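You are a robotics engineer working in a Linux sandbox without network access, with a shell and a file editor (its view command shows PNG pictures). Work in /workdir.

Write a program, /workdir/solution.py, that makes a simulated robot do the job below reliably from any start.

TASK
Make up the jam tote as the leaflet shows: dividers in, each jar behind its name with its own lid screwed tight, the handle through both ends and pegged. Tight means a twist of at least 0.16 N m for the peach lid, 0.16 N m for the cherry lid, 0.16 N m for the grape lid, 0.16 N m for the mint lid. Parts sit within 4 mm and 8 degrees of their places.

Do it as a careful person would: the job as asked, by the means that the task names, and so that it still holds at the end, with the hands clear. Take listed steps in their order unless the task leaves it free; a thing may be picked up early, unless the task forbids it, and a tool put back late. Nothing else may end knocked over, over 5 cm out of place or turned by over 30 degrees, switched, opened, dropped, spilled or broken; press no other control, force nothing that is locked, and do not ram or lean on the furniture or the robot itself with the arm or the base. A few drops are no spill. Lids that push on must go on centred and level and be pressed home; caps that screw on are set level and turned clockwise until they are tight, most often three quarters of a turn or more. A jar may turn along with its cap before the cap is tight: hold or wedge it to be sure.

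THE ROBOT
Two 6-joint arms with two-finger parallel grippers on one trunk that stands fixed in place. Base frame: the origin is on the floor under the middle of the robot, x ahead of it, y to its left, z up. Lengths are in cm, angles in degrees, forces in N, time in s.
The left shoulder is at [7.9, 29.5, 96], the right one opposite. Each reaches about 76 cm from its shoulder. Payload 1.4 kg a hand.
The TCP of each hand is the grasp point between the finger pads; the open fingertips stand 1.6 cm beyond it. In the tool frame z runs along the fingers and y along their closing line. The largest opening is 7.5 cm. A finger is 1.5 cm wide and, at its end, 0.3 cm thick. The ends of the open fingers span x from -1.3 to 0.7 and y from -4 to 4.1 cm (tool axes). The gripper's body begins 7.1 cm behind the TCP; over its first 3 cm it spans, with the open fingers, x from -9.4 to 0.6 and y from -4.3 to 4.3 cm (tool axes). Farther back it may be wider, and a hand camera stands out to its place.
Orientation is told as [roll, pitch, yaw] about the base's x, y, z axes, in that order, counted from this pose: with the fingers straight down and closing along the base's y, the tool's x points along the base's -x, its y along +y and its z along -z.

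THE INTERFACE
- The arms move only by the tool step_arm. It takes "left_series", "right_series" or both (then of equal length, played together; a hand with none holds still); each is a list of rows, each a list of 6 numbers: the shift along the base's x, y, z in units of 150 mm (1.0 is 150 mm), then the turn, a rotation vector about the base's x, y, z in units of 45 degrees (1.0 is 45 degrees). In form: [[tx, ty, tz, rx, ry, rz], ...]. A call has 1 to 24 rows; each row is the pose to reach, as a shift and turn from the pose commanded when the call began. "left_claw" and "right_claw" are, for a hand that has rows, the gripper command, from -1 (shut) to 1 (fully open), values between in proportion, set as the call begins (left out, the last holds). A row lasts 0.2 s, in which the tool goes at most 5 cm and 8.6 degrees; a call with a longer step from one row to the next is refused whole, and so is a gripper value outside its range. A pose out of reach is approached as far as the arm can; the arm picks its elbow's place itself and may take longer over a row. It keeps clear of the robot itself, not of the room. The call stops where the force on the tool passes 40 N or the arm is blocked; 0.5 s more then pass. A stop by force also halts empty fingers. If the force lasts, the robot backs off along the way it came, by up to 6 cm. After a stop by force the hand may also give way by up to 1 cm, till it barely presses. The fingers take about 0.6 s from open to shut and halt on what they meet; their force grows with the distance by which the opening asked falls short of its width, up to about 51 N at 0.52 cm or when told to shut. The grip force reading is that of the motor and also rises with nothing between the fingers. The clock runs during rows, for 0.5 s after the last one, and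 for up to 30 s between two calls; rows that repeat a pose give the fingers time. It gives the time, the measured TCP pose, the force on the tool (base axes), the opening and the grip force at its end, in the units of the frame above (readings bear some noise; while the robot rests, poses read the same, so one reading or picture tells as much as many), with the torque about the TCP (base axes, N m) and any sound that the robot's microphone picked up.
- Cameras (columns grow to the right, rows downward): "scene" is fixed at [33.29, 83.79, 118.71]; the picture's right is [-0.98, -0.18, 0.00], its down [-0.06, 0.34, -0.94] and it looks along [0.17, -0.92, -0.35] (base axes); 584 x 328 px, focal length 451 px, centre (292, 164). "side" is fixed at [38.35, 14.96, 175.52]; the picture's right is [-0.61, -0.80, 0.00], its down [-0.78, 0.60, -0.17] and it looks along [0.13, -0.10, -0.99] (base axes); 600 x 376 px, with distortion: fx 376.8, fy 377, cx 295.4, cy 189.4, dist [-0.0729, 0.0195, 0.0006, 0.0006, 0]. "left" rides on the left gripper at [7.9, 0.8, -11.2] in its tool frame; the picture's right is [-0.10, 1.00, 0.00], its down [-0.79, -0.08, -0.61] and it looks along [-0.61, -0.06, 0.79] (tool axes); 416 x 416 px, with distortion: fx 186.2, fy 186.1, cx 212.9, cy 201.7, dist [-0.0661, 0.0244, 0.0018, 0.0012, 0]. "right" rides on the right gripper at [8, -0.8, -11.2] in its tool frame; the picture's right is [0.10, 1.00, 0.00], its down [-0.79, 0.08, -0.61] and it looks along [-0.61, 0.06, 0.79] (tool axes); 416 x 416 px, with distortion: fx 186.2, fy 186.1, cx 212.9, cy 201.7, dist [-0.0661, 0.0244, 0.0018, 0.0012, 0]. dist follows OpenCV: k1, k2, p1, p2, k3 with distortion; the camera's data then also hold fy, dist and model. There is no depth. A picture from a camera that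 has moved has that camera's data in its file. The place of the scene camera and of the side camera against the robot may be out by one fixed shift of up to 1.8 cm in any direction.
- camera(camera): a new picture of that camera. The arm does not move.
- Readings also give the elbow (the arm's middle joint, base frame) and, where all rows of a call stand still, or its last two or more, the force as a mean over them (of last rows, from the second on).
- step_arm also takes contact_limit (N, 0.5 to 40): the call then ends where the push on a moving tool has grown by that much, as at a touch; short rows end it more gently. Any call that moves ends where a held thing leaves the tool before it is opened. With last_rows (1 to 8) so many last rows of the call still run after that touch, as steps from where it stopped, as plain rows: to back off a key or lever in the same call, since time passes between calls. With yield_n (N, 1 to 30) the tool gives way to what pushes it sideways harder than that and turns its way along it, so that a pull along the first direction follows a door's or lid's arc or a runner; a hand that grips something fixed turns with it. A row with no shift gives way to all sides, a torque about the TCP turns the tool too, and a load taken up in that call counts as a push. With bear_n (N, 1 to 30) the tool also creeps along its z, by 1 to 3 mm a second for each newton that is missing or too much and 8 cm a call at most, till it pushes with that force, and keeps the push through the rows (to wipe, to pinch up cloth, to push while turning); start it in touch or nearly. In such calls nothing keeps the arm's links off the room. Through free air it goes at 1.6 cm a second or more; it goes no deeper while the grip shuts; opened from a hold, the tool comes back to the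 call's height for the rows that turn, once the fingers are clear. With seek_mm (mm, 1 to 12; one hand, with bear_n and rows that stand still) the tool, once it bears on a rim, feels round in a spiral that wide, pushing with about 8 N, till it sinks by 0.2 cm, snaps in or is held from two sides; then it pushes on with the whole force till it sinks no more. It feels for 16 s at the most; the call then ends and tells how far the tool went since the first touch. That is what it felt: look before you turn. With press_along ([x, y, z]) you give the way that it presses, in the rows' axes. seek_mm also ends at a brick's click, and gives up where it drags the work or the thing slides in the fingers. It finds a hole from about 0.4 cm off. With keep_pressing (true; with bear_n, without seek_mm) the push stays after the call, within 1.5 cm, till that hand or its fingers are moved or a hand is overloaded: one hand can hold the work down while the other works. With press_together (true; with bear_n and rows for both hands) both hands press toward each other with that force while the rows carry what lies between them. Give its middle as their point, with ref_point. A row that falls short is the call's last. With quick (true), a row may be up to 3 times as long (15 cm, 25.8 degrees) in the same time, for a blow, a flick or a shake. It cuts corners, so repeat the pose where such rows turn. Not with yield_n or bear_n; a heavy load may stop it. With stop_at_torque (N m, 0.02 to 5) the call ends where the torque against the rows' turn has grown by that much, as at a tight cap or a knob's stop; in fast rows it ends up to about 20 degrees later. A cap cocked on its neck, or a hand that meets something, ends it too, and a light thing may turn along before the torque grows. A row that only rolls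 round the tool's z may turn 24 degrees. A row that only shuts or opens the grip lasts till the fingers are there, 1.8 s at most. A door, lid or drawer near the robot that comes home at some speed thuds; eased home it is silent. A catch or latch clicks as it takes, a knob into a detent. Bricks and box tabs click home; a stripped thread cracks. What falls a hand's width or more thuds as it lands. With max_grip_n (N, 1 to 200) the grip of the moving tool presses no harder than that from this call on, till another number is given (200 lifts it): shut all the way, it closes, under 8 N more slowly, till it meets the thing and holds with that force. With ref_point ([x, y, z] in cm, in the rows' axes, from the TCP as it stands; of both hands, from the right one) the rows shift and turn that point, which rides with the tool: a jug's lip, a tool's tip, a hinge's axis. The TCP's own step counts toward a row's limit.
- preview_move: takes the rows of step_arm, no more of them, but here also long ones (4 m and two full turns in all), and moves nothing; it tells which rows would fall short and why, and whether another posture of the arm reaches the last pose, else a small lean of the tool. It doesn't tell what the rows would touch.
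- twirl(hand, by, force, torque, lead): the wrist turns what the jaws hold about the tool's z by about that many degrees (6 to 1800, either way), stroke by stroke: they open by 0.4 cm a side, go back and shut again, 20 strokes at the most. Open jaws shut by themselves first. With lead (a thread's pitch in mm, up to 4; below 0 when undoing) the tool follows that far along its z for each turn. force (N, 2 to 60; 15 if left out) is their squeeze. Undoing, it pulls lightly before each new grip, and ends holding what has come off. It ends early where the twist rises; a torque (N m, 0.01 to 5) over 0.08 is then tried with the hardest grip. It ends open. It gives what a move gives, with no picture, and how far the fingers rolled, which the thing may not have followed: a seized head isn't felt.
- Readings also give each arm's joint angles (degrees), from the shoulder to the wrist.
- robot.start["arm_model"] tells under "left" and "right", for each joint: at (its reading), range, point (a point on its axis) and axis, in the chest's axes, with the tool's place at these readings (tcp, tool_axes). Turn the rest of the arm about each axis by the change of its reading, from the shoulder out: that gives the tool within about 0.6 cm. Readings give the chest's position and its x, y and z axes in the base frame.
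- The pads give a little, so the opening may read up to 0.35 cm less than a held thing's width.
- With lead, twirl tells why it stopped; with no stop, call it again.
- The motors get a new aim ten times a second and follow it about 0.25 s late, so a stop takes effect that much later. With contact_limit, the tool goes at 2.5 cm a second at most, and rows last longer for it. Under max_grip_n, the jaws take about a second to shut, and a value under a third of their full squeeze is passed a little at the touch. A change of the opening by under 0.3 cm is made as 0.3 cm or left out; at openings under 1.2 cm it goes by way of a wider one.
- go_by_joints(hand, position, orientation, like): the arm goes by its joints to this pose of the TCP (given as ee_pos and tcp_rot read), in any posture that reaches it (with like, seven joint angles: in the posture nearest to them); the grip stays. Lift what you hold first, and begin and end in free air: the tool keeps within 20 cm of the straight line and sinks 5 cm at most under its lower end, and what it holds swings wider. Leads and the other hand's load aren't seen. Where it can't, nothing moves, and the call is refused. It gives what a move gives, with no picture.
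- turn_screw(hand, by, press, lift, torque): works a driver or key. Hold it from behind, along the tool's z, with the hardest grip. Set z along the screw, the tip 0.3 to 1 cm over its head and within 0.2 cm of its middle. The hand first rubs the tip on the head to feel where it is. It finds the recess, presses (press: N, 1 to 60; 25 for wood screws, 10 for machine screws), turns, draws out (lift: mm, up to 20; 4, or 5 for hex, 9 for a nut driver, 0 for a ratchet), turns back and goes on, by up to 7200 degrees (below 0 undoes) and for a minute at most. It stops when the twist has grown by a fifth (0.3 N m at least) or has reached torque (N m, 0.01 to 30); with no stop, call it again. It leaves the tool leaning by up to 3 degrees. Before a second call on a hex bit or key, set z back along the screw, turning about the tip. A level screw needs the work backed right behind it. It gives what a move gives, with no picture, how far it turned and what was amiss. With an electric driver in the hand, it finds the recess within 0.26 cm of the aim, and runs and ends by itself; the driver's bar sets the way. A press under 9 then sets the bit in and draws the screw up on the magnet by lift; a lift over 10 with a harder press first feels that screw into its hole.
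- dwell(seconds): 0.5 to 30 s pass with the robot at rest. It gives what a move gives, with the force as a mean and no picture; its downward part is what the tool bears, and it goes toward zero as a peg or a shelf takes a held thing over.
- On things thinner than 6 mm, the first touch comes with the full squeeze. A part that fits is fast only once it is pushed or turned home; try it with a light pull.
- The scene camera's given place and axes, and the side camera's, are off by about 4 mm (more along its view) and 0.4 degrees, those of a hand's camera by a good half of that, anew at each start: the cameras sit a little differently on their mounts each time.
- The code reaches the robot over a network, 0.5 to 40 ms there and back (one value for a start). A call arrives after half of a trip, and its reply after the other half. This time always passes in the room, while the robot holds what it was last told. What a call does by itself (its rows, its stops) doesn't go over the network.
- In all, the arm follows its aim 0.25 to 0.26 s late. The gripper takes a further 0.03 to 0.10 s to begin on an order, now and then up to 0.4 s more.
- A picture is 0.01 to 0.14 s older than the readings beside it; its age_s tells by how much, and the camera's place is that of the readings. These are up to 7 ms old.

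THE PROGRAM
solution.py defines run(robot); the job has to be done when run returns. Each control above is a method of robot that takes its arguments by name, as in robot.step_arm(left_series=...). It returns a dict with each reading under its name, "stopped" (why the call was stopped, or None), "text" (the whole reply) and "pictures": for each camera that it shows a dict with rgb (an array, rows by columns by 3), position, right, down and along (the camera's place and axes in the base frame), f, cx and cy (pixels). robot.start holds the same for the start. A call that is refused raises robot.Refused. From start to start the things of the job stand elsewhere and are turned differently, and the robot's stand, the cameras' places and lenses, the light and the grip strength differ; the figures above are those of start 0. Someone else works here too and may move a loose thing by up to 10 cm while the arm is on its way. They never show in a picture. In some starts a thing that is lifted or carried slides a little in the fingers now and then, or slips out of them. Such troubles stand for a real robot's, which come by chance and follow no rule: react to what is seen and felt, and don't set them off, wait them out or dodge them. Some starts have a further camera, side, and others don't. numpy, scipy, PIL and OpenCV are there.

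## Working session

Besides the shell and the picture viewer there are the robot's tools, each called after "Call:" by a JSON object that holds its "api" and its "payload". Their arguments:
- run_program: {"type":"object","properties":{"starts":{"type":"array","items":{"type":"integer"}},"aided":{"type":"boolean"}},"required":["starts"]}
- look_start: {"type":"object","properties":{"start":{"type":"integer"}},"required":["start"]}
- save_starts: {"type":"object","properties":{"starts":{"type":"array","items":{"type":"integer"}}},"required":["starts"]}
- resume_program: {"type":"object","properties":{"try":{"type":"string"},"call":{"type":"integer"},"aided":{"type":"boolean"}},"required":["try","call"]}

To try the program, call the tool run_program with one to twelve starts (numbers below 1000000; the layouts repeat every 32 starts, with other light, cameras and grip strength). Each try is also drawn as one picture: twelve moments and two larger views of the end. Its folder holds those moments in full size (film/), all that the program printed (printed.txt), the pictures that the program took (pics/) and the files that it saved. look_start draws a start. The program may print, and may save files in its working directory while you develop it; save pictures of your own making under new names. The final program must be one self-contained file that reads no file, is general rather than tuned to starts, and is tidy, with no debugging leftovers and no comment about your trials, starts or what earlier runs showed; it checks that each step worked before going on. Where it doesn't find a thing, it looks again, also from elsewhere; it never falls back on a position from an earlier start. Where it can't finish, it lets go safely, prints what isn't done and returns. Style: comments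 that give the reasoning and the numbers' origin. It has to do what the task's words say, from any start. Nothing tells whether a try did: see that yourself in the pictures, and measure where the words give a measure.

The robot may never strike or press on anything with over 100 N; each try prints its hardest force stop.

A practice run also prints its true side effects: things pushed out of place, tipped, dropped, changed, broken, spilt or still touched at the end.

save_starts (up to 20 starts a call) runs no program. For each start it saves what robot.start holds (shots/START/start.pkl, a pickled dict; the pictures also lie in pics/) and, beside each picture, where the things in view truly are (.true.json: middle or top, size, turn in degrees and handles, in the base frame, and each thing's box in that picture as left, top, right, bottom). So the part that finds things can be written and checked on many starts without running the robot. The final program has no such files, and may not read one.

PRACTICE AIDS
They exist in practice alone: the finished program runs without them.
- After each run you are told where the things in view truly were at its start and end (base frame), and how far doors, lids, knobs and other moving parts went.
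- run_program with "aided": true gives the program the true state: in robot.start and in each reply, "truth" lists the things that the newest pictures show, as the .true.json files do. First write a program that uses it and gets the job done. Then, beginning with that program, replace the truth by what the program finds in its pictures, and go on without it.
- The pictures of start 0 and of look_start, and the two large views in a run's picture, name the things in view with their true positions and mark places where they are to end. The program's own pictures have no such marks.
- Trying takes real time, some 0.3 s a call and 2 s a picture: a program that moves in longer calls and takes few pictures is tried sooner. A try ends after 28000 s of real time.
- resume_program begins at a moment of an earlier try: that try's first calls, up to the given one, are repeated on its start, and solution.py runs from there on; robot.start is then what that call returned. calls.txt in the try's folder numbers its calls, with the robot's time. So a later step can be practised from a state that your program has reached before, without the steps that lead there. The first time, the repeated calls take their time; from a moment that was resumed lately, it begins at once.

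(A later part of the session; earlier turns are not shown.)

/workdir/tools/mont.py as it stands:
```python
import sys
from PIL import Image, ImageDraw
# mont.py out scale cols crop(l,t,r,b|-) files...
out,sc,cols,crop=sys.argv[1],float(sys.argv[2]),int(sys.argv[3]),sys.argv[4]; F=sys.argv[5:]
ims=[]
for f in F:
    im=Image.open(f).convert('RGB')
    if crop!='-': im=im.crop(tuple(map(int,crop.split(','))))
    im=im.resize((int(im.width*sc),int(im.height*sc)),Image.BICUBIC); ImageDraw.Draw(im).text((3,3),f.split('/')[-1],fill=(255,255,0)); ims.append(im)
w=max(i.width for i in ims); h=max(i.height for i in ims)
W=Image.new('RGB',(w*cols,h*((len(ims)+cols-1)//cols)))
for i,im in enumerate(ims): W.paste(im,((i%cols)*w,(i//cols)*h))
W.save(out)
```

```bash
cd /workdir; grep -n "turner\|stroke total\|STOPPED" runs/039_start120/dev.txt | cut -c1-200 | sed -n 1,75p
```

```text
127:[218] turner peach right 45 75.0 50.0 REL 156.0 160.0 [55.6, 4.0, 78.0] 80.6 0 [([55.8, -4.0, 81.1], -89.0)]
130:[224] stroke total 25 + 0 z 4.64 [-0.07 -0.2 ] (0.7547692506376799, 103) REL 140.0 152.0 [55.7, 3.8, 78.0] 80.6 0 [([55.8, -4.0, 81.1], -89.0)]
133:[230] stroke total 50 + 0 z 4.61 [-0.06 -0.31] (0.7107662909958775, 105) REL 119.0 147.0 [55.7, 3.6, 78.0] 80.6 0 [([55.8, -4.0, 81.1], -89.0)]
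136:[238] stroke total 76 + 0 z 4.58 [-0.12 -0.31] (0.7283399039392164, 109) REL 96.0 144.0 [55.6, 3.7, 78.0] 80.6 0 [([55.8, -4.0, 81.1], -89.0)]
139:[246] stroke total 101 + 0 z 4.55 [-0.17 -0.3 ] (0.7272762528171292, 108) REL 72.0 143.0 [55.6, 3.7, 78.0] 80.5 0 [([55.8, -4.0, 81.1], -89.0)]
142:[254] stroke total 126 + 0 z 4.54 [-0.06 -0.29] (0.7577524748532428, 99) REL 49.0 140.0 [55.7, 3.7, 78.0] 80.5 0 [([55.8, -4.0, 81.1], -89.0)]
145:[262] stroke total 152 + 0 z 4.50 [-0.11 -0.28] (0.7202487951731736, 103) REL 27.0 138.0 [55.6, 3.7, 78.0] 80.5 0 [([55.8, -4.0, 81.1], -89.0)]
148:[270] stroke total 178 + 0 z 4.47 [-0.11 -0.27] (0.7022612232470037, 105) REL 3.0 135.0 [55.6, 3.7, 78.0] 80.4 0 [([55.8, -4.0, 81.1], -89.0)]
151:[278] stroke total 203 + 0 z 4.45 [-0.1  -0.28] (0.7104998256562417, 106) REL -20.0 133.0 [55.6, 3.7, 78.0] 80.4 0 [([55.8, -4.0, 81.1], -89.0)]
154:[286] stroke total 228 + 0 z 4.43 [-0.08 -0.31] (0.72357451394882, 101) REL -42.0 130.0 [55.6, 3.7, 78.0] 80.4 0 [([55.8, -4.0, 81.1], -89.0)]
157:[292] stroke total 253 + 0 z 4.40 [-0.21 -0.29] (0.6967461349606678, 106) REL -65.0 127.0 [55.5, 3.6, 78.0] 80.4 0 [([55.8, -4.0, 81.1], -89.0)]
160:[300] stroke total 278 + 0 z 4.37 [-0.05 -0.31] (0.6777957646245417, 104) REL -88.0 124.0 [55.7, 3.6, 78.0] 80.3 0 [([55.8, -4.0, 81.1], -89.0)]
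163:[306] stroke total 303 + 0 z 4.36 [-0.2  -0.29] (0.7065695647273433, 105) REL -101.0 113.0 [55.5, 3.7, 78.0] 80.3 0 [([55.8, -4.0, 81.1], -89.0)]
166:[314] stroke total 329 + 0 z 4.36 [-0.24 -0.3 ] (0.7059395862799408, 103) REL -103.0 90.0 [55.5, 3.7, 78.0] 80.3 0 [([55.8, -4.0, 81.1], -89.0)]
169:[320] stroke total 329 + 25 z 4.36 [-0.25 -0.32] (0.7360302180048601, 102) REL -111.0 75.0 [55.4, 3.6, 78.0] 80.3 0 [([55.8, -4.0, 81.1], -89.0)]
172:[326] stroke total 329 + 49 z 4.35 [-0.25 -0.3 ] (0.7130313846159743, 104) REL -112.0 52.0 [55.4, 3.6, 78.0] 80.3 0 [([55.8, -4.0, 81.1], -89.0)]
175:[334] stroke total 329 + 74 z 4.34 [-0.24 -0.3 ] (0.6815509982910585, 108) REL -113.0 31.0 [55.4, 3.6, 78.0] 80.3 0 [([55.8, -4.0, 81.1], -89.0)]
214:[410] turner mint left 60 -47.5 -67.5 REL 110.0 97.0 [55.7, -12.1, 78.0] 80.6 0 [([55.8, -4.0, 81.1], -89.0)]
217:[416] stroke total 20 + 0 z 4.60 [0.08 0.05] (0.6393795456712499, 93) REL 92.0 96.0 [56.0, -11.8, 78.0] 80.6 0 [([55.8, -4.0, 81.1], -89.0)]
220:[424] stroke total 41 + 0 z 4.58 [0.18 0.01] (0.5503879289141762, 77) REL 74.0 95.0 [56.0, -11.9, 78.0] 80.6 0 [([55.8, -4.0, 81.1], -89.0)]
223:[430] stroke total 61 + 0 z 4.56 [0.07 0.  ] (0.5440495804311318, 73) REL 55.0 94.0 [56.0, -11.9, 78.0] 80.6 0 [([55.8, -4.0, 81.1], -89.0)]
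226:[436] stroke total 81 + 0 z 4.54 [0.06 0.05] (0.6061765458049818, 81) REL 35.0 97.0 [55.9, -11.8, 78.0] 80.5 0 [([55.8, -4.0, 81.1], -89.0)]
229:[442] stroke total 102 + 0 z 4.52 [0.05 0.19] (0.6503551552003173, 76) REL 16.0 101.0 [55.9, -11.7, 78.0] 80.5 0 [([55.8, -4.0, 81.1], -89.0)]
232:[448] stroke total 122 + 0 z 4.50 [-0.03  0.24] (0.582954567115135, 75) REL -4.0 101.0 [55.8, -11.7, 78.0] 80.5 0 [([55.8, -4.0, 81.1], -89.0)]
235:[454] stroke total 142 + 0 z 4.49 [-0.12  0.23] (0.5576070780839211, 76) REL -24.0 104.0 [55.7, -11.7, 78.0] 80.5 0 [([55.8, -4.0, 81.1], -89.0)]
238:[460] stroke total 163 + 0 z 4.46 [-0.06  0.25] (0.6400937713443099, 86) REL -43.0 104.0 [55.8, -11.6, 78.0] 80.4 0 [([55.8, -4.0, 81.1], -89.0)]
241:[466] stroke total 183 + 0 z 4.44 [-0.07  0.27] (0.5876883082187321, 92) REL -63.0 105.0 [55.8, -11.6, 78.0] 80.4 0 [([55.8, -4.0, 81.1], -89.0)]
244:[474] stroke total 204 + 0 z 4.42 [-0.04  0.19] (0.5742972320769225, 89) REL -84.0 106.0 [55.9, -11.7, 78.0] 80.4 0 [([55.8, -4.0, 81.1], -89.0)]
247:[480] stroke total 224 + 0 z 4.40 [-0.06  0.03] (0.5456684629669061, 91) REL -105.0 107.0 [55.9, -11.9, 78.0] 80.4 0 [([55.8, -4.0, 81.1], -89.0)]
250:[486] stroke total 245 + 0 z 4.38 [0.04 0.1 ] (0.5187717707869445, 90) REL -126.0 109.0 [55.9, -11.9, 78.0] 80.4 0 [([55.8, -4.0, 81.1], -89.0)]
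253:[492] stroke total 265 + 0 z 4.35 [0.14 0.25] (0.5616423343032056, 85) REL -139.0 104.0 [56.0, -11.7, 78.0] 80.3 0 [([55.8, -4.0, 81.1], -89.0)]
256:[498] stroke total 285 + 0 z 4.34 [0.23 0.26] (0.5465050406327829, 83) REL -143.0 88.0 [56.1, -11.7, 78.0] 80.3 0 [([55.8, -4.0, 81.1], -89.0)]
259:[504] stroke total 305 + 0 z 4.33 [0.17 0.28] (0.5442018906424994, 86) REL -148.0 76.0 [56.1, -11.7, 78.0] 80.3 0 [([55.8, -4.0, 81.1], -89.0)]
262:[510] stroke total 325 + 0 z 4.33 [0.03 0.27] (0.6276350186116728, 91) REL -148.0 58.0 [56.0, -11.7, 78.0] 80.3 0 [([55.8, -4.0, 81.1], -89.0)]
264:[512] STOPPED stopped in row 7 (left hand): the arm was blocked; the commanded pose is now the measured one
266:[517] stroke total 325 + 0 z 4.34 [0.05 0.24] (0.620693634254564, 84) REL -150.0 50.0 [56.0, -11.7, 78.0] 80.3 0 [([55.8, -4.0, 81.1], -89.0)]
268:[519] STOPPED stopped in row 7 (left hand): the arm was blocked; the commanded pose is now the measured one
270:[524] stroke total 325 + 0 z 4.33 [0.18 0.21] (0.5465926984827365, 79) REL -150.0 42.0 [56.1, -11.7, 78.0] 80.3 0 [([55.9, -4.0, 81.1], -89.0)]
272:[526] STOPPED stopped in row 7 (left hand): the arm was blocked; the commanded pose is now the measured one
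274:[531] stroke total 325 + 0 z 4.33 [-0.03  0.22] (0.6225080002394742, 86) REL -150.0 32.0 [55.9, -11.7, 78.0] 80.3 0 [([55.9, -4.1, 81.1], -89.0)]
276:[533] STOPPED stopped in row 7 (left hand): the arm was blocked; the commanded pose is now the measured one
278:[538] stroke total 325 + 0 z 4.34 [-0.18  0.23] (0.5451212824121239, 89) REL -150.0 23.0 [55.7, -11.7, 78.0] 80.3 0 [([55.8, -4.0, 81.1], -89.0)]
280:[542] STOPPED stopped in row 6 (left hand): the arm was blocked; the commanded pose is now the measured one
282:[547] stroke total 325 + 0 z 4.33 [-0.15  0.28] (0.5760083130793706, 91) REL -151.0 15.0 [55.7, -11.6, 78.0] 80.3 0 [([55.8, -4.0, 81.1], -89.0)]
284:[551] STOPPED stopped in row 6 (left hand): the arm was blocked; the commanded pose is now the measured one
286:[556] stroke total 325 + 0 z 4.33 [-0.1   0.22] (0.5903440332944397, 90) REL -150.0 5.0 [55.7, -11.7, 78.0] 80.3 0 [([55.8, -4.0, 81.1], -89.0)]
288:[558] STOPPED stopped in row 7 (left hand): the arm was blocked; the commanded pose is now the measured one
290:[563] stroke total 325 + 0 z 4.33 [0.02 0.25] (0.6159936499891706, 87) REL -150.0 -4.0 [55.9, -11.7, 78.0] 80.3 0 [([55.8, -4.0, 81.1], -89.0)]
292:[565] STOPPED stopped in row 7 (left hand): the arm was blocked; the commanded pose is now the measured one
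294:[570] stroke total 325 + 0 z 4.33 [0.01 0.25] (0.6510537900671978, 85) REL -150.0 -12.0 [55.9, -11.7, 78.0] 80.3 0 [([55.8, -4.0, 81.1], -89.0)]
296:[572] STOPPED stopped in row 7 (left hand): the arm was blocked; the commanded pose is now the measured one
298:[577] stroke total 325 + 0 z 4.32 [0.05 0.26] (0.5751089626603781, 89) REL -150.0 -21.0 [55.9, -11.7, 78.0] 80.3 0 [([55.8, -4.0, 81.1], -89.0)]
300:[579] STOPPED stopped in row 7 (left hand): the arm was blocked; the commanded pose is now the measured one
302:[584] stroke total 325 + 0 z 4.33 [-0.11  0.26] (0.6012657838692497, 88) REL -150.0 -30.0 [55.8, -11.7, 78.0] 80.3 0 [([55.8, -4.0, 81.1], -89.0)]
304:[586] STOPPED stopped in row 7 (left hand): the arm was blocked; the commanded pose is now the measured one
306:[591] stroke total 325 + 0 z 4.32 [-0.    0.21] (0.6320482803325636, 78) REL -151.0 -36.0 [55.9, -11.7, 78.0] 80.3 0 [([55.8, -4.0, 81.1], -89.0)]
308:[593] STOPPED stopped in row 7 (left hand): the arm was blocked; the commanded pose is now the measured one
310:[598] stroke total 325 + 0 z 4.33 [-0.04  0.26] (0.6084567336070394, 87) REL -151.0 -45.0 [55.8, -11.7, 78.0] 80.3 0 [([55.8, -4.0, 81.1], -89.0)]
312:[600] STOPPED stopped in row 7 (left hand): the arm was blocked; the commanded pose is now the measured one
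314:[605] stroke total 325 + 0 z 4.33 [0.19 0.29] (0.5202679197538403, 87) REL -151.0 -54.0 [56.0, -11.6, 78.0] 80.3 0 [([55.8, -4.0, 81.1], -89.0)]
316:[607] STOPPED stopped in row 7 (left hand): the arm was blocked; the commanded pose is now the measured one
318:[612] stroke total 325 + 0 z 4.32 [-0.01  0.25] (0.6035855673985192, 88) REL -151.0 -62.0 [55.9, -11.7, 78.0] 80.3 0 [([55.8, -4.0, 81.1], -89.0)]
320:[614] STOPPED stopped in row 7 (left hand): the arm was blocked; the commanded pose is now the measured one
322:[619] stroke total 325 + 0 z 4.33 [-0.09  0.24] (0.6340949449148997, 84) REL -150.0 -71.0 [55.8, -11.7, 78.0] 80.3 0 [([55.8, -4.0, 81.1], -89.0)]
324:[621] STOPPED stopped in row 7 (left hand): the arm was blocked; the commanded pose is now the measured one
326:[626] stroke total 325 + 0 z 4.32 [-0.15  0.31] (0.5719981650445529, 91) REL -150.0 -80.0 [55.7, -11.6, 78.0] 80.3 0 [([55.8, -4.0, 81.1], -89.0)]
328:[628] STOPPED stopped in row 7 (left hand): the arm was blocked; the commanded pose is now the measured one
330:[633] stroke total 325 + 0 z 4.32 [-0.03  0.27] (0.5934459859284733, 95) REL -153.0 -86.0 [55.8, -11.7, 78.0] 80.3 0 [([55.8, -4.0, 81.1], -89.0)]
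332:[635] STOPPED stopped in row 7 (left hand): the arm was blocked; the commanded pose is now the measured one
334:[640] stroke total 325 + 0 z 4.32 [0.18 0.25] (0.5247893143852835, 85) REL -153.0 -95.0 [56.1, -11.7, 78.0] 80.3 0 [([55.8, -4.0, 81.1], -89.0)]
336:[642] STOPPED stopped in row 7 (left hand): the arm was blocked; the commanded pose is now the measured one
338:[647] stroke total 325 + 0 z 4.32 [0.05 0.27] (0.6101406005308762, 81) REL -153.0 -104.0 [55.9, -11.7, 78.0] 80.3 0 [([55.8, -4.0, 81.1], -89.0)]
340:[649] STOPPED stopped in row 7 (left hand): the arm was blocked; the commanded pose is now the measured one
342:[654] stroke total 325 + 0 z 4.32 [-0.18  0.23] (0.558992583666689, 89) REL -153.0 -112.0 [55.7, -11.7, 78.0] 80.3 0 [([55.8, -4.0, 81.1], -89.0)]
344:[656] STOPPED stopped in row 7 (left hand): the arm was blocked; the commanded pose is now the measured one
```

```bash
cd /workdir && cat tools/lids.py; python3 tools/lids.py 039 | cut -c1-330 | head -40
```

```text
import sys,re,glob
for f in sorted(glob.glob('/workdir/runs/%s_start*/dev.txt'%sys.argv[1])):
    cur=None; out={}
    for l in open(f):
        m=re.match(r'\[(\d+)\] turner (\w+) (\w+) (\d+) (\S+) (\S+) REL (\S+)',l)
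        if m: cur=out.setdefault(m[2],dict(h='',r=[],last=float(m[7]),tot=0,stop=0,c=0,off='')); cur['h']+=m[3][0]+m[4]+'/%d '%(float(m[5])-float(m[6]))
        m=re.match(r'\[(\d+)\] stroke total (\d+) \+ (\d+) z (\S+) .*REL (\S+) (\S+)',l)
        if m and cur: cur['tot']-=(float(m[5])-cur['last']+180)%360-180; cur['last']=float(m[5]); cur['r'].append((int(m[2]),int(m[3]),round(cur['tot'])))
        if 'STOPPED' in l and cur: cur['stop']+=1
        if 'centred' in l and cur: cur['c']+=1
    print(f.split('/')[-2].split('start')[1],*['%s %sn%d s%d c%d %s>%s |'%(k[:2],v['h'],len(v['r']),v['stop'],v['c'],[x[2] for x in v['r'] if not x[1]][-2:],[x[2] for x in v['r'] if x[1]]) for k,v in out.items()])
112 pe r45/27 n15 s0 c2 [258, 258]>[268, 269, 270] | mi l60/17 l60/17 l60/17 l60/20 l60/20 l60/20 n270 s258 c0 [263, 263]>[] |
113 pe r45/25 n16 s0 c4 [254, 256]>[264, 264, 264] | mi r45/15 n25 s0 c0 [253, 256]>[258, 265, 265, 265] | gr r30/47 r25/57 n9 s0 c4 [255, 256]>[257, 259, 263] | ch r40/45 n10 s0 c2 [251, 257]>[267, 270, 270] |
114 pe r50/20 n19 s0 c4 [255, 256]>[263, 263, 263] | mi l45/25 l55/22 l50/22 l50/22 l55/20 l55/20 n270 s263 c0 [270, 271]>[] |
115 pe r45/25 n16 s0 c2 [251, 253]>[263, 269, 270] | mi l55/20 l55/20 l55/20 l55/20 l55/20 l55/20 n270 s260 c0 [263, 264]>[] |
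116
117 pe r55/17 n22 s0 c4 [255, 256]>[261, 264, 264, 264] | mi l45/25 l45/25 l55/22 l55/22 l55/22 l55/20 n263 s255 c0 [270, 270]>[] |
118 pe r50/17 n22 s0 c4 [242, 252]>[260, 263, 263, 263] | mi l45/27 n33 s18 c0 [265, 265]>[265, 266, 266, 265, 265, 266, 265, 266, 266, 266, 266, 265, 265, 266] | gr l50/45 n10 s0 c0 [237, 256]>[260, 261, 261] | ch l30/45 n10 s0 c1 [239, 257]>[260, 261, 262] |
119 pe r45/27 n15 s0 c3 [256, 255]>[263, 263, 262] | mi l55/20 l55/20 l55/20 l55/20 l55/20 l55/20 n270 s260 c0 [266, 266]>[] |
120 pe r45/25 n16 s0 c4 [257, 259]>[267, 268, 269] | mi l60/20 l60/20 l60/17 l60/17 l60/17 l60/17 n270 s260 c0 [266, 266]>[] |
121 pe r50/25 n16 s0 c2 [257, 256]>[265, 265, 265] | mi l55/22 l55/22 l55/22 l55/22 l55/22 l55/22 n270 s262 c0 [267, 267]>[] |
122 pe r50/20 n19 s0 c4 [252, 253]>[261, 262, 265] | mi l45/25 n16 s0 c1 [258, 258]>[259, 262, 262] | gr l45/50 n10 s0 c0 [258, 258]>[261, 260, 260] | ch l30/50 n10 s0 c1 [252, 259]>[259, 259, 261] |
123 pe r45/27 n15 s0 c4 [257, 257]>[268, 268, 269] | mi l60/17 l55/20 l60/17 l60/17 l60/17 l60/17 n270 s258 c0 [264, 265]>[] |
```

```bash
cd /workdir; cut -c1-230 runs/039_start116/dev.txt | grep -v TRUTH | sed -n 1,60p; cat src/50_kinematics.py | sed -n 1,60p
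```

```text
[7] look True 0.1s l 0.85/182 [ 1.09  0.24 -0.22]
[8] look True 0.1s r 0.49/240 [-2.54 -1.56 -0.35]
[10] look True 0.1s l 0.73/265 [ 0.28 -0.41 -0.11]
[12] look True 0.2s r 0.46/255 [0.71 0.73 0.28]
[13] travel calls 1 0.0s left at [-23.   31.2  26.2] course -10 tilt 15 q [  4. -96.  88.  81.   3.  16.] err [-0.01 -0.08 -0.14]
[14] travel calls 1 0.0s right at [ -6.48 -12.44   5.81] course 20 tilt 24 q [ 18. -41.  62.  50. -13.  -0.] err [ 0.11  0.16 -0.14]
[15] look FAILED
[16] travel calls 1 0.0s left at [-7.06 10.4   9.17] course -22 tilt 18 q [-20. -47.  63.  58.  11.   1.] err [-0.02 -0.08  0.02]
[17] look True 0.3s l 0.80/1168 [0.19 0.23 0.21]
[18] travel calls 1 0.0s right at [ -5.76 -24.01   6.98] course 27 tilt 50 q [ -0. -58. 100.   8. -29. -11.] err [ 0.11 -0.02  0.26]
[19] look FAILED
[20] travel calls 1 0.0s left at [-23.   31.2  26.2] course -10 tilt 15 q [  5. -96.  87.  82.   4.  16.] err [ 0.05 -0.04  0.01]
[21] travel calls 1 0.3s right at [  5.63 -12.02  11.27] course -3 tilt 46 q [ 17. -38.  53.  30.   5.  23.] err [-0.57  0.96 -0.7 ]
[22] look FAILED
[23] travel calls 1 0.1s left at [ 4.93 12.48 12.09] course 5 tilt 42 q [-25. -36.  43.  51. -31. -14.] err [0.1  0.19 0.26]
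[24] look True 0.3s l 0.84/454 [-0.01  0.1  -0.06]
[24] survey calls 24 16.1s 
[25] travel calls 1 0.0s right at [-23.  -32.8  26.2] course 10 tilt 15 q [ -2. -85.  76.  87.  -4. -14.] err [ 0.11 -0.07  0.03]
[26] travel calls 1 0.0s left at [0.56 3.44 9.7 ] course -57 tilt 31 q [-25. -37.  46.  51.  15.  30.] err [ 0.04 -0.3  -0.02]
[27] look True 1.3s l 0.73/754 [-0.11  0.03 -0.13]
[28] travel calls 1 0.1s left at [-23.   31.2  26.2] course -10 tilt 15 q [  5. -96.  87.  81.   4.  16.] err [-0.07  0.    0.03]
[29] travel calls 1 0.0s right at [-12.72  -6.7    7.8 ] course 74 tilt 33 q [ 27. -53.  80.  40. -24. -44.] err [0.23 0.11 0.45]
[30] look FAILED
[31] travel calls 1 0.0s right at [-23.  -32.8  26.2] course 10 tilt 15 q [ -2. -85.  75.  87.  -4. -14.] err [-0.05  0.05 -0.01]
[32] travel calls 1 0.0s left at [-6.48 13.79 10.45] course -7 tilt 28 q [-12. -55.  77.  45.  18. -11.] err [-0.05 -0.02  0.03]
[33] look True 1.2s l 0.72/888 [ 0.15 -0.    0.06]
[34] travel calls 1 0.0s right at [ -4.99 -19.68   7.71] course -17 tilt 21 q [ 15. -44.  61.  55.   9.  28.] err [-0.04 -0.13 -0.16]
[35] look FAILED
[36] travel calls 1 0.0s right at [  5.9  -24.61   8.83] course 73 tilt 46 q [  0. -36.  53.  43. -36. -72.] err [-0.02  0.02  0.15]
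[37] look FAILED
[38] travel calls 1 0.0s left at [-23.   31.2  26.2] course -10 tilt 15 q [  5. -96.  88.  81.   4.  16.] err [ 0.14 -0.07  0.14]
[39] travel calls 1 0.3s right at [-10.71  -5.82   8.93] course 79 tilt 26 q [ 25. -50.  61.  45.  -8. -52.] err [-8.13  3.36 -5.79]
[40] look FAILED
[41] travel calls 1 0.0s right at [-23.  -32.8  26.2] course 10 tilt 15 q [ -2. -85.  75.  87.  -3. -14.] err [0.07 0.05 0.07]
[42] travel calls 1 0.0s left at [-6.34 12.93  9.06] course 8 tilt 22 q [-25. -41.  49.  74. -24. -29.] err [-0.58 -1.27 -1.75]
[43] look True 0.4s l 0.69/649 [-0.03  0.14  0.12]
[44] travel calls 1 0.0s right at [ -6.2  -17.76   8.14] course 9 tilt 14 q [ 16. -39.  52.  65.  -1.   5.] err [ 0.07 -0.    0.06]
[45] look FAILED
[46] travel calls 1 0.0s right at [  6.81 -16.59  11.04] course 3 tilt 40 q [ 12. -32.  39.  44.  -3.  11.] err [0.07 0.09 0.01]
[47] look FAILED
[48] travel calls 1 0.0s left at [ 5.74 15.98 11.75] course 10 tilt 38 q [-16. -43.  56.  40. -14. -20.] err [-0.03 -0.07  0.34]
[49] look True 0.1s l 0.59/475 [-0.09 -0.05 -0.18]
[50] travel calls 1 0.0s right at [-23.  -32.8  26.2] course 10 tilt 15 q [ -2. -85.  75.  87.  -4. -14.] err [ 0.04  0.04 -0.05]
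[51] travel calls 1 0.0s left at [-3.17  2.32 11.46] course 9 tilt 36 q [-31. -51.  69.  36. -12. -38.] err [-0.13 -0.28  0.03]
[52] look True 1.5s l 0.44/617 [ 0.04 -0.06 -0.03]
[53] travel calls 1 0.2s left at [-12.31  17.62   8.01] course 10 tilt 24 q [-25. -55.  80.  58. -23. -29.] err [0.12 0.13 0.18]
[54] look True 0.4s l 0.73/664 [0.05 0.01 0.  ]
[55] travel calls 1 0.0s right at [-12.29 -26.4    8.92] course -9 tilt 11 q [  5. -55.  79.  59.  -3.  12.] err [1.17 0.22 0.9 ]
[56] look True 0.9s r 0.55/564 [0.9  0.51 0.25]
[58] travel calls 1 0.0s left at [-23.   31.2  26.2] course -10 tilt 15 q [  5. -96.  87.  81.   4.  16.] err [ 0.07 -0.06 -0.11]
[59] travel calls 1 0.1s right at [-11.25   7.52   6.6 ] course 1 tilt 50 q [ 53. -40.  66.  29.  36.  37.] err [0.26 0.   0.01]
[60] look FAILED
[60] travel TROUBLE no free way for the right arm
[61] travel calls 1 0.0s right at [-8.82 -4.02 11.31] course -3 tilt 33 q [ 40. -48.  60.  52.  16.  32.] err [ 1.93 -3.43 -1.12]
[62] look FAILED
[62] travel TROUBLE no free way for the right arm
[63] travel calls 1 0.0s right at [ -8.56 -20.01   8.71] course -24 tilt 39 q [ 23. -54.  77.  61.  42.  36.] err [ 3.03  4.37 -2.1 ]
[64] look FAILED
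[65] STOPPED stopped in row 4 (right hand): the held thing left the tool; the commanded pose is now the measured one
[65] travel TROUBLE the right arm was stopped: stopped in row 4 (right hand): the held thing left the tool; the commanded pose is now the measured one


# ---------------------------------------------------------------- kinematics
# Joint angles here are geometric, in degrees: azimuth, the three pitches (positive downward),
# wrist yaw and roll. All functions take one pose or a stack of them.


def turns(axis, degrees):
    """A stack of rotations about base axis 0, 1 or 2."""
    c, s = np.cos(np.multiply(degrees, DEG)), np.sin(np.multiply(degrees, DEG))
    R = np.zeros(np.shape(c) + (3, 3))
    i, j = (axis + 1) % 3, (axis + 2) % 3
    R[..., axis, axis], R[..., i, i], R[..., j, j], R[..., i, j], R[..., j, i] = 1, c, c, -s, s
    return R


def poses(p, R):
    T = np.zeros(np.broadcast_shapes(np.shape(p)[:-1], R.shape[:-2]) + (4, 4))
    T[..., :3, :3], T[..., :3, 3], T[..., 3, 3] = R, p, 1
    return T


def aimed(course, tilt, lean=0.0):
    """Tool axes with the fingers tilted from straight down toward a course, then leant to its left."""
    return turns(2, course) @ turns(1, np.negative(tilt)) @ turns(0, lean) @ FINGERS_DOWN


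class Kinematics:
    """The arm as its motors see it; lengths and limits come from the robot's own model."""

    def __init__(self, start, side):
        model = start["arm_model"][side]
        chest = pose(start["chest position"], square(np.array(start["chest axes"]).T))
        used = [i for i, (low, high) in enumerate(model["range"]) if high > low]
        points = apply(chest, np.array(model["point"])[used])
        axes = np.array(model["axis"])[used] @ chest[:3, :3].T
        tool = chest @ pose(model["tcp"], square(np.array(model["tool_axes"]).T))
        wrist = points[5] + axes[5] * ((points[4] - points[5]) @ axes[5])  # where the last two axes meet
        self.base = np.r_[points[0, :2], points[1, 2]]
        self.lengths = np.linalg.norm(np.diff([self.base, *points[1:4], wrist], axis=0), axis=1)
        self.tip = -apply(inv(tool), wrist)
        here = self.solve(tool)[0]
        sense = np.sign((self.chain(here)[2] * axes).sum(1))
        travel = np.array(model["range"])[used] - np.array(model["at"])[used, None]
        self.stops = np.sort(here[:, None] + sense[:, None] * travel).T
        self.low, self.high = self.stops.copy()
        self.low[2] = 26  # a straighter elbow follows its commands poorly

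    def chain(self, q):
        """The tool's pose, and a point on and the direction of each joint axis."""
        q = np.asarray(q, float)
        plane = turns(2, q[..., 0])
        out, across = plane[..., 0], plane[..., 1]
        pitch = np.cumsum(q[..., 1:4], -1)
        points = [self.base + 0 * out, self.base + self.lengths[0] * out]
        for i in range(3):
            p = pitch[..., i, None] * DEG
            points.append(points[-1] + self.lengths[i + 1] * (np.cos(p) * out - np.sin(p) * EZ))
        wrist = plane @ turns(1, pitch[..., 2] + 90)
        R = wrist @ turns(0, q[..., 4]) @ turns(2, q[..., 5])
```

```bash
cd /workdir && ls runs/039_start116 | head -30; python3 tools/mont.py tmp/m.png 0.62 2 - runs/039_start116/look0007.jpg runs/039_start116/look0008.jpg runs/039_start116/look0010.jpg runs/039_start116/look0012.jpg; for s in 112 113 114 115 117 118 119 120 121 122 123; do echo $s $(head -4 runs/039_start$s/dev.txt | awk '{print $5,$6,$7,$8,$9,$10}') $(grep "survey calls" runs/039_start$s/dev.txt | awk '{print $4}') $(grep -c FAILED runs/039_start$s/dev.txt); done
```

```text
calls.txt
dev.txt
film
film.png
look0007.jpg
look0008.jpg
look0010.jpg
look0012.jpg
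look0017.jpg
look0024.jpg
look0027.jpg
look0033.jpg
look0043.jpg
look0049.jpg
look0052.jpg
look0054.jpg
look0056.jpg
look0091.jpg
look0093.jpg
look0095.jpg
look0106.jpg
look0108.jpg
look0110.jpg
moves.txt
pics
printed.txt
solution.py
state_0065_trouble.pkl
state_0069_trouble.pkl
state_0073_trouble.pkl
112 l 0.77/204 [-1.53 -0.58 0.3 ] r 0.77/229 [-0.09 0.16 -0.06] l 0.72/253 [-0.1 0.36 -0.09] r 0.77/256 [0.36 0.25 0.04] 12 0
113 l 0.75/236 [ 1.81 1.66 -0.18] r 0.80/215 [ 1.04 1.13 -0.02] l 0.74/251 [-0.31 -0.26 0.01] r 0.73/253 [-0.33 0.41 -0.18] 12 0
114 l 0.80/177 [ 0.22 -0.87 -0.03] r 0.76/238 [ 0.02 -0.5 0.23] l 0.73/256 [ 0.1 -0.11 -0.04] r 0.77/245 [ 0.07 -0.15 0.15] 17 0
115 l 0.71/194 [ 0.24 0.77 -0.38] r 0.76/235 [ 0.56 -0.83 -0.2 l 0.66/258 [ 0.13 -0.22 -0.08] r 0.74/257 [ 0.11 0.44 -0.28] 12 0
117 l 0.86/204 [ 0.14 -0.43 0.25] r 0.74/214 [0.18 0.6 0.34] l 0.73/256 [-0.01 0.24 0.09] r 0.78/257 [ 0.03 0.01 -0.06] 12 0
118 l 0.82/192 [0.31 0.47 0.07] r 0.77/211 [0.37 0.44 0.32] l 0.72/260 [ 0.05 -0.11 0.01] r 0.79/248 [ 0.06 -0.09 -0.01] 12 0
119 l 0.80/199 [ 0.93 0.2 -0.19] r 0.78/234 [0.98 0.04 0.14] l 0.76/257 [ 0.2 -0.03 -0.03] r 0.77/258 [0.17 0.12 0.05] 21 0
120 l 0.77/223 [-0.8 -0.02 0.41] r 0.77/227 [-0.45 0.39 0. ] l 0.74/256 [-0.07 0.27 -0.07] r 0.75/256 [ 0.08 0.07 -0.14] 12 0
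121 l 0.80/205 [ 0.42 -0.66 -0.09] r 0.79/238 [ 0.15 -0.44 0.23] l 0.74/255 [ 0.11 -0. -0.02] r 0.77/252 [ 0.07 -0.2 0.17] 16 0
122 l 0.86/194 [-1.14 0.9 -0.21] r 0.73/214 [-1.22 0.31 0.11] l 0.71/262 [ 0.3 -0.24 -0.15] r 0.78/253 [ 0.04 0.01 -0.07] 12 0
123 l 0.79/213 [0.11 0.85 0.24] r 0.79/233 [0.36 1.4 0.05] l 0.75/254 [-0.05 0.07 -0.05] r 0.78/260 [-0.03 0.14 -0.07] 12 0
```

View /workdir/tmp/m.png

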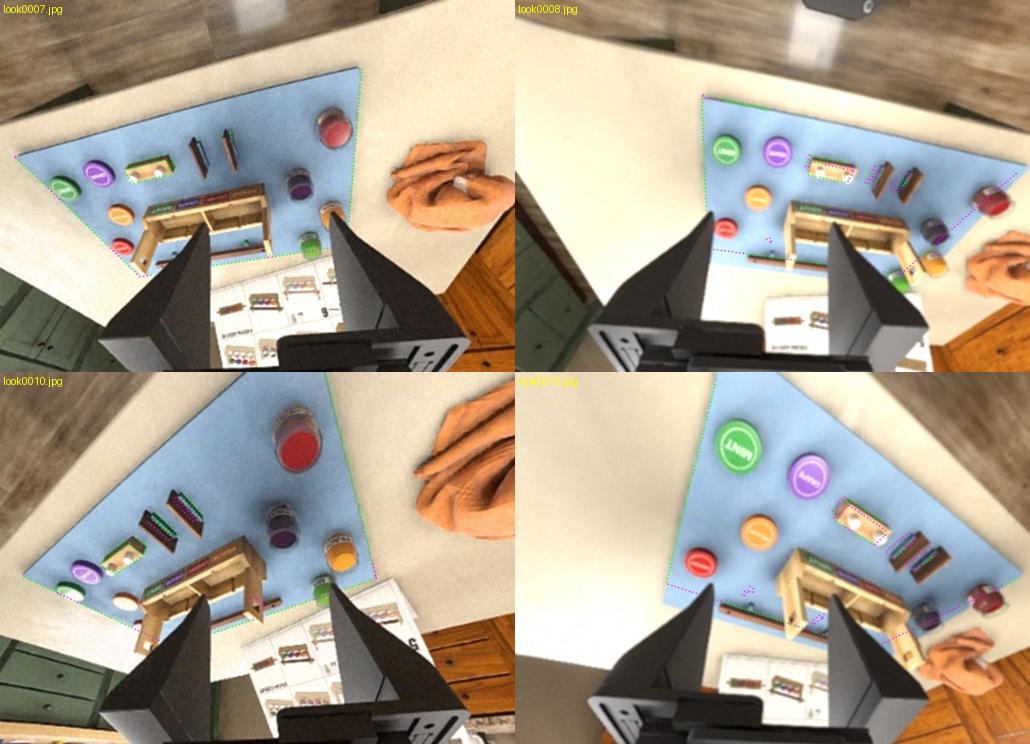

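```bash
cd /workdir && cat src/40_vision.py
```

```text
# ---------------------------------------------------------------- seeing
# The joint readings are degrees off, so each picture is matched against the edges of the model.
# That gives the true pose of the hand and of the things in view, relative to each other.


GAMMA = 2.2  # pictures are blurred in linear light, so edges are located there


class Picture:
    def __init__(self, data):
        self.rgb = np.ascontiguousarray(data["rgb"][..., :3], np.float32)
        self.focal = np.array([data["f"], data.get("fy", data["f"])], float)
        self.centre = np.array([data["cx"], data["cy"]], float) - 0.5  # whole numbers at pixel centres
        self.dist = np.array(data.get("dist", np.zeros(5)), float)
        self.size = np.array(self.rgb.shape[1::-1])
        self.told = pose(data["position"], square(np.array([data["right"], data["down"], data["along"]]).T))

    def project(self, points):
        """Pixels of points in the camera's frame; far outside the picture for points out of view."""
        seen = points[..., 2] > 0.5
        xy = points[..., :2] / np.where(seen, points[..., 2], 1)[..., None]
        x, y = xy[..., 0], xy[..., 1]
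        r2 = x * x + y * y
        k1, k2, p1, p2, k3 = self.dist
        gain = 1 + r2 * (k1 + r2 * (k2 + r2 * k3))
        bent = np.stack([x * gain + 2 * p1 * x * y + p2 * (r2 + 2 * x * x),
                         y * gain + p1 * (r2 + 2 * y * y) + 2 * p2 * x * y], -1)
        return np.where((seen & (r2 < 3))[..., None], bent * self.focal + self.centre, -1e4)

    def rays(self, pixels):
        K = np.array([[self.focal[0], 0, self.centre[0]], [0, self.focal[1], self.centre[1]], [0, 0, 1]])
        xy = cv2.undistortPoints(np.asarray(pixels, float).reshape(-1, 1, 2), K, self.dist)[:, 0]
        return unit(np.c_[xy, np.ones(len(xy))])

    def inside(self, pixels, border=3):
        return ((pixels > border) & (pixels < self.size - 1 - border)).all(-1)

    def colours(self, pixels):
        """Interpolated colours at a two-dimensional array of pixels."""
        return cv2.remap(self.rgb, pixels.astype(np.float32), None, cv2.INTER_LINEAR,
                         borderMode=cv2.BORDER_REPLICATE)


def chroma(rgb):
    logs = np.log(rgb + 12)  # the offset keeps grain in dark places from reading as colour
    return logs[..., [0, 2]] - logs[..., 1:2]


def likeness(seen, wanted):
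    """0 to 1: how well a chroma fits a material's, which glare may pale and shade may deepen."""
    size = (wanted * wanted).sum(-1) + 1e-6
    scale = np.clip((seen * wanted).sum(-1) / size, 0.4, 1.6)
    miss = ((seen - scale[..., None] * wanted) ** 2).sum(-1)
    return np.exp(-0.5 * miss / (0.085 + 0.17 * scale * np.sqrt(size)) ** 2)


def cast(scene, camera, rays):
    """First hits of rays (camera frame) among (shape, pose) pairs: distance, material, normal, owner."""
    far, owner = np.full(len(rays), np.inf), np.full(len(rays), -1)
    material, normal = np.full(len(rays), UNKNOWN), np.zeros((len(rays), 3))
    for i, (shape, T) in enumerate(scene):
        local = inv(T) @ camera
        f, m, n = shape.cast(local[:3, 3], rays @ local[:3, :3].T)
        k = f < far
        far[k], material[k], normal[k], owner[k] = f[k], m[k], n[k] @ T[:3, :3].T, i
    return far, material, normal, owner


class Edges:
    """Samples of the model's edges that a camera should see, with the materials on both sides."""

    def __init__(self, picture, camera, scene, wanted, spacing, clean):
        parts = []
        for i in wanted:
            shape, T = scene[i]
            local = inv(camera) @ T
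            points, tangents = shape.edges(inv(local)[:3, 3])
            seen = apply(local, points)
            pixels = picture.project(seen)
            k = np.flatnonzero(picture.inside(pixels))
            step = picture.project(seen[k] + EDGE_STEP * tangents[k] @ local[:3, :3].T) - pixels[k]
            length = np.minimum(np.linalg.norm(step, axis=1), spacing)
            keep = (np.diff(np.r_[0, np.cumsum(length) // spacing]) > 0) & (length > 0.1)
            k, along = k[keep], unit(step[keep])
            parts.append((np.full(len(k), i), k, points[k], seen[k], pixels[k], along))
        self.owner, self.index, self.local, seen, self.pixels, along = map(np.concatenate, zip(*parts))
        self.across = along[:, ::-1] * [-1, 1]
        self.sides = np.zeros((len(seen), 2), int)
        if not len(seen):
            return
        # An edge counts if nothing hides it, the surfaces on its two sides differ, and each of
        # them is at least `clean` pixels wide, so that blur does not merge it with the next edge.
        offsets = np.array([-clean, -0.35, 0.35, clean])
        probes = self.pixels[None] + offsets[:, None, None] * self.across[None]
        far, material, normal, owner = (a.reshape(4, len(seen), *a.shape[1:])
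                                        for a in cast(scene, camera, picture.rays(probes)))
        depth = np.linalg.norm(seen, axis=1)
        slack = 0.25 + 0.012 * depth
        bend = lambda a, b: np.linalg.norm(normal[a] - normal[b], axis=1)
        far = np.minimum(far, 1e3)
        visible = far[1:3].min(0) > depth - slack
        own = ((owner[1:3] == self.owner) & (far[1:3] < depth + 2 * slack)).any(0)
        differ = (material[1] != material[2]) | (bend(1, 2) > 0.5) | (np.abs(far[1] - far[2]) > 4 * slack)
        wide = ((material[0] == material[1]) & (material[3] == material[2])
                & (bend(0, 1) < 0.8) & (bend(2, 3) < 0.8))
        self.sides = material[1:3].T
        self.keep(visible & own & differ & wide)

    def keep(self, mask):
        for name in ("owner", "index", "local", "pixels", "across", "sides"):
            setattr(self, name, getattr(self, name)[mask])

    def scan(self, picture, reach):
        """Looks across each edge. Gives the offsets (px), the contrast there and a 0 to 1 score
        for how much the picture at each offset looks like that edge."""
        t = np.arange(-2 * reach - 4, 2 * reach + 5) / 2
        line = self.pixels[:, None] + t[None, :, None] * self.across[:, None]
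        along = self.across[:, None, ::-1] * [1, -1]
        profile = sum(picture.colours(line + s * along) for s in (-1.2, 0, 1.2)) / 3
        contrast = np.linalg.norm(profile[:, 6:-2] - profile[:, 2:-6], axis=2)
        score = contrast ** 2 / (contrast ** 2 + (12 + 0.12 * profile[:, 4:-4].mean(2)) ** 2)
        light = profile ** GAMMA
        contrast = np.linalg.norm(light[:, 6:-2] - light[:, 2:-6], axis=2)
        tint = chroma(profile)
        for side, seen in zip(self.sides.T, (tint[:, :-8], tint[:, 8:])):
            like = likeness(seen, CHROMA[side][:, None])
            like[side == UNKNOWN] = 0.7
            score *= 0.2 + 0.8 * like
        return t[4:-4], contrast, score * picture.inside(line[:, 4:-4], 1)


class Free:
    """An unknown pose: a correction about `point`, with prior twists `spread` (6 x n, one sigma)."""

    def __init__(self, point, spread):
        self.point, self.spread = np.array(point, float), np.array(spread, float)
        self.z = np.zeros(self.spread.shape[1])
        self.cov = self.spread @ self.spread.T

    def motion(self):
        x = self.spread @ self.z
        return shifted(about(self.point, exp_rot(x[3:])), x[:3])

    def sigma(self, point, directions):
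        """The uncertainty that is left at a point, along the worst of the given directions."""
        J = np.array([np.r_[d, np.cross(point - self.point, d)] for d in directions])
        return float(np.sqrt(np.linalg.eigvalsh(J @ self.cov @ J.T).max()))


class Placed:
    """A shape or a picture at a guessed pose, moved by a chain of unknowns (the outermost first)."""

    def __init__(self, what, guess, chain=(), name=None, measure=True):
        self.what, self.guess, self.chain, self.name, self.measure = what, guess, tuple(chain), name, measure

    @property
    def T(self):
        T = self.guess
        for free in reversed(self.chain):
            T = free.motion() @ T
        return T


class Match:
    """Fits unknown poses so that the model's edges fall on those in the pictures.
    views is a list of (placed picture, list of placed shapes)."""

    def __init__(self, views):
        self.views = views
        self.free = list({id(f): f for camera, scene in views for p in [camera] + scene for f in p.chain}.values())
        ends = np.cumsum([len(f.z) for f in self.free])
        self.slot = {id(f): slice(end - len(f.z), end) for f, end in zip(self.free, ends)}
        self.rng = np.random.default_rng(0)

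    @property
    def z(self):
        return np.concatenate([f.z for f in self.free])

    @z.setter
    def z(self, value):
        for f in self.free:
            f.z = value[self.slot[id(f)]].copy()

    def predict(self, spacing, clean):
        self.edges = [Edges(camera.what, camera.T, [(p.what, p.T) for p in scene],
                            [i for i, p in enumerate(scene) if p.measure], spacing, clean)
                      for camera, scene in self.views]

    def linearise(self):
        """Moves the samples to the present poses; gives their shift across the edge per unknown."""
        rows = []
        for (camera, scene), edges in zip(self.views, self.edges):
            world = np.zeros((len(edges.owner), 3))
            for i in np.unique(edges.owner):
                world[edges.owner == i] = apply(scene[i].T, edges.local[edges.owner == i])
            eye = camera.T
            seen = apply(inv(eye), world)
            edges.pixels = camera.what.project(seen)
            slope = np.stack([((camera.what.project(seen + 0.01 * e) - edges.pixels) * edges.across).sum(1)
                              for e in np.eye(3)], 1) / 0.01 @ eye[:3, :3].T
            slope[~camera.what.inside(edges.pixels, -30)] = 0
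            J = np.zeros((len(world), len(self.z)))
            for f in self.free:
                sign = np.array([f in p.chain for p in scene], float)[edges.owner] - (f in camera.chain)
                lever = world - apply(f.motion(), f.point)
                J[:, self.slot[id(f)]] = sign[:, None] * np.c_[slope, np.cross(lever, slope)] @ f.spread
            rows.append(J)
        return np.vstack(rows)

    def scan(self, reach):
        scans = [e.scan(camera.what, reach) for (camera, _), e in zip(self.views, self.edges) if len(e.owner)]
        return scans[0][0], np.vstack([s[1] for s in scans]), np.vstack([s[2] for s in scans])

    def search(self, only=None, scale=1.0):
        """Coarse step: tries thousands of poses from the prior against the scanned edges and
        narrows down on the best. With `only`, just those unknowns are varied."""
        self.predict(5, 1.0)
        J = self.linearise()
        vary = np.zeros(J.shape[1], bool)
        for f in only or self.free:
            vary[self.slot[id(f)]] = True
        moves = np.abs(J[:, vary]).sum(1) > 0
        if moves.sum() < 6:
            return
        J = J[moves][:, vary]
        spread = scale * np.percentile(np.linalg.norm(J, axis=1), 75)
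        reach = int(np.clip(3 * spread, 6, 45))
        score = self.scan(reach)[2][moves].astype(np.float32)
        rows, start = np.arange(len(J)) * score.shape[1], self.z[vary]
        tries = self.rng.normal(size=(2500, vary.sum())) * scale
        tries[0] = 0
        for blur in np.geomspace(max(0.3 * spread, 1.2), 1.0, 6):
            wide = cv2.dilate(score, np.ones((1, 2 * int(blur) + 1), np.uint8))
            wide = cv2.GaussianBlur(wide, (0, 1), 1.5 * blur, borderType=cv2.BORDER_CONSTANT).ravel()
            at = np.clip(np.rint(2 * (tries @ J.T + reach)), 0, score.shape[1] - 1).astype(int)
            merit = wide[at + rows].sum(1) - 0.25 * ((start + tries) ** 2).sum(1)
            best = tries[np.argsort(-merit)[:40]]
            jitter = self.rng.normal(size=(1200, 40)) @ (best - best.mean(0)) / np.sqrt(40)
            tries = np.vstack([best, best[self.rng.integers(0, 40, 1200)] + 0.5 * jitter])
        z = self.z
        z[vary] += best[0]
        self.z = z

    def refine(self, widths=(3.0, 2.0, 1.2, 0.8, 0.8)):
        """Fine step: Gauss-Newton on the sub-pixel offsets of the nearest fitting edges."""
        for i, width in enumerate(widths):
            if i in (0, 2):
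                self.predict(3, 1.8)
            J = self.linearise()
            self.offset = self.weight = self.hit = np.zeros(len(J))
            if len(J) < 3:
                return self
            t, contrast, score = self.scan(int(2.5 * width) + 2)
            left, mid, right = contrast[:, :-2], contrast[:, 1:-1], contrast[:, 2:]
            peaks = (mid >= left) & (mid > right)
            pick = (peaks * score[:, 1:-1] * np.exp(-0.5 * (t[1:-1] / (1.3 * width)) ** 2)).argmax(1)
            at = np.arange(len(J)), pick
            curve = np.minimum(left[at] - 2 * mid[at] + right[at], -1e-6)
            self.offset = t[1:-1][pick] + np.clip(0.25 * (left[at] - right[at]) / curve, -0.25, 0.25)
            quality = score[:, 1:-1][at] * peaks[at]
            z, step = self.z, np.zeros(J.shape[1])
            for _ in range(4):
                # Samples count as 0.7 px each, thrice their scatter, since neighbours err alike.
                self.weight = quality / (1 + ((self.offset - J @ step) / (0.6 * width)) ** 2) ** 2 / 0.7 ** 2
                H = (J.T * self.weight) @ J + np.eye(len(z))
                step = np.linalg.solve(H, J.T @ (self.weight * self.offset) - z)
            self.z = z + step
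            self.offset = self.offset - J @ step
            self.hit = np.minimum(quality / 0.3, 1) * np.exp(-0.5 * (self.offset / 0.7) ** 2)
        cov = np.linalg.inv(H)
        for f in self.free:
            f.cov = f.spread @ cov[self.slot[id(f)], self.slot[id(f)]] @ f.spread.T
        self.cov = cov
        return self

    def support(self, name=None, view=None):
        """The share of a thing's expected edge samples that were found, and their number."""
        chosen = np.concatenate([np.array([(name is None or p.name == name) and view in (None, k)
                                           for p in scene], bool)[edges.owner]
                                 for k, ((_, scene), edges) in enumerate(zip(self.views, self.edges))])
        return (float(self.hit[chosen].mean()) if chosen.any() else 0.0), int(chosen.sum())
```

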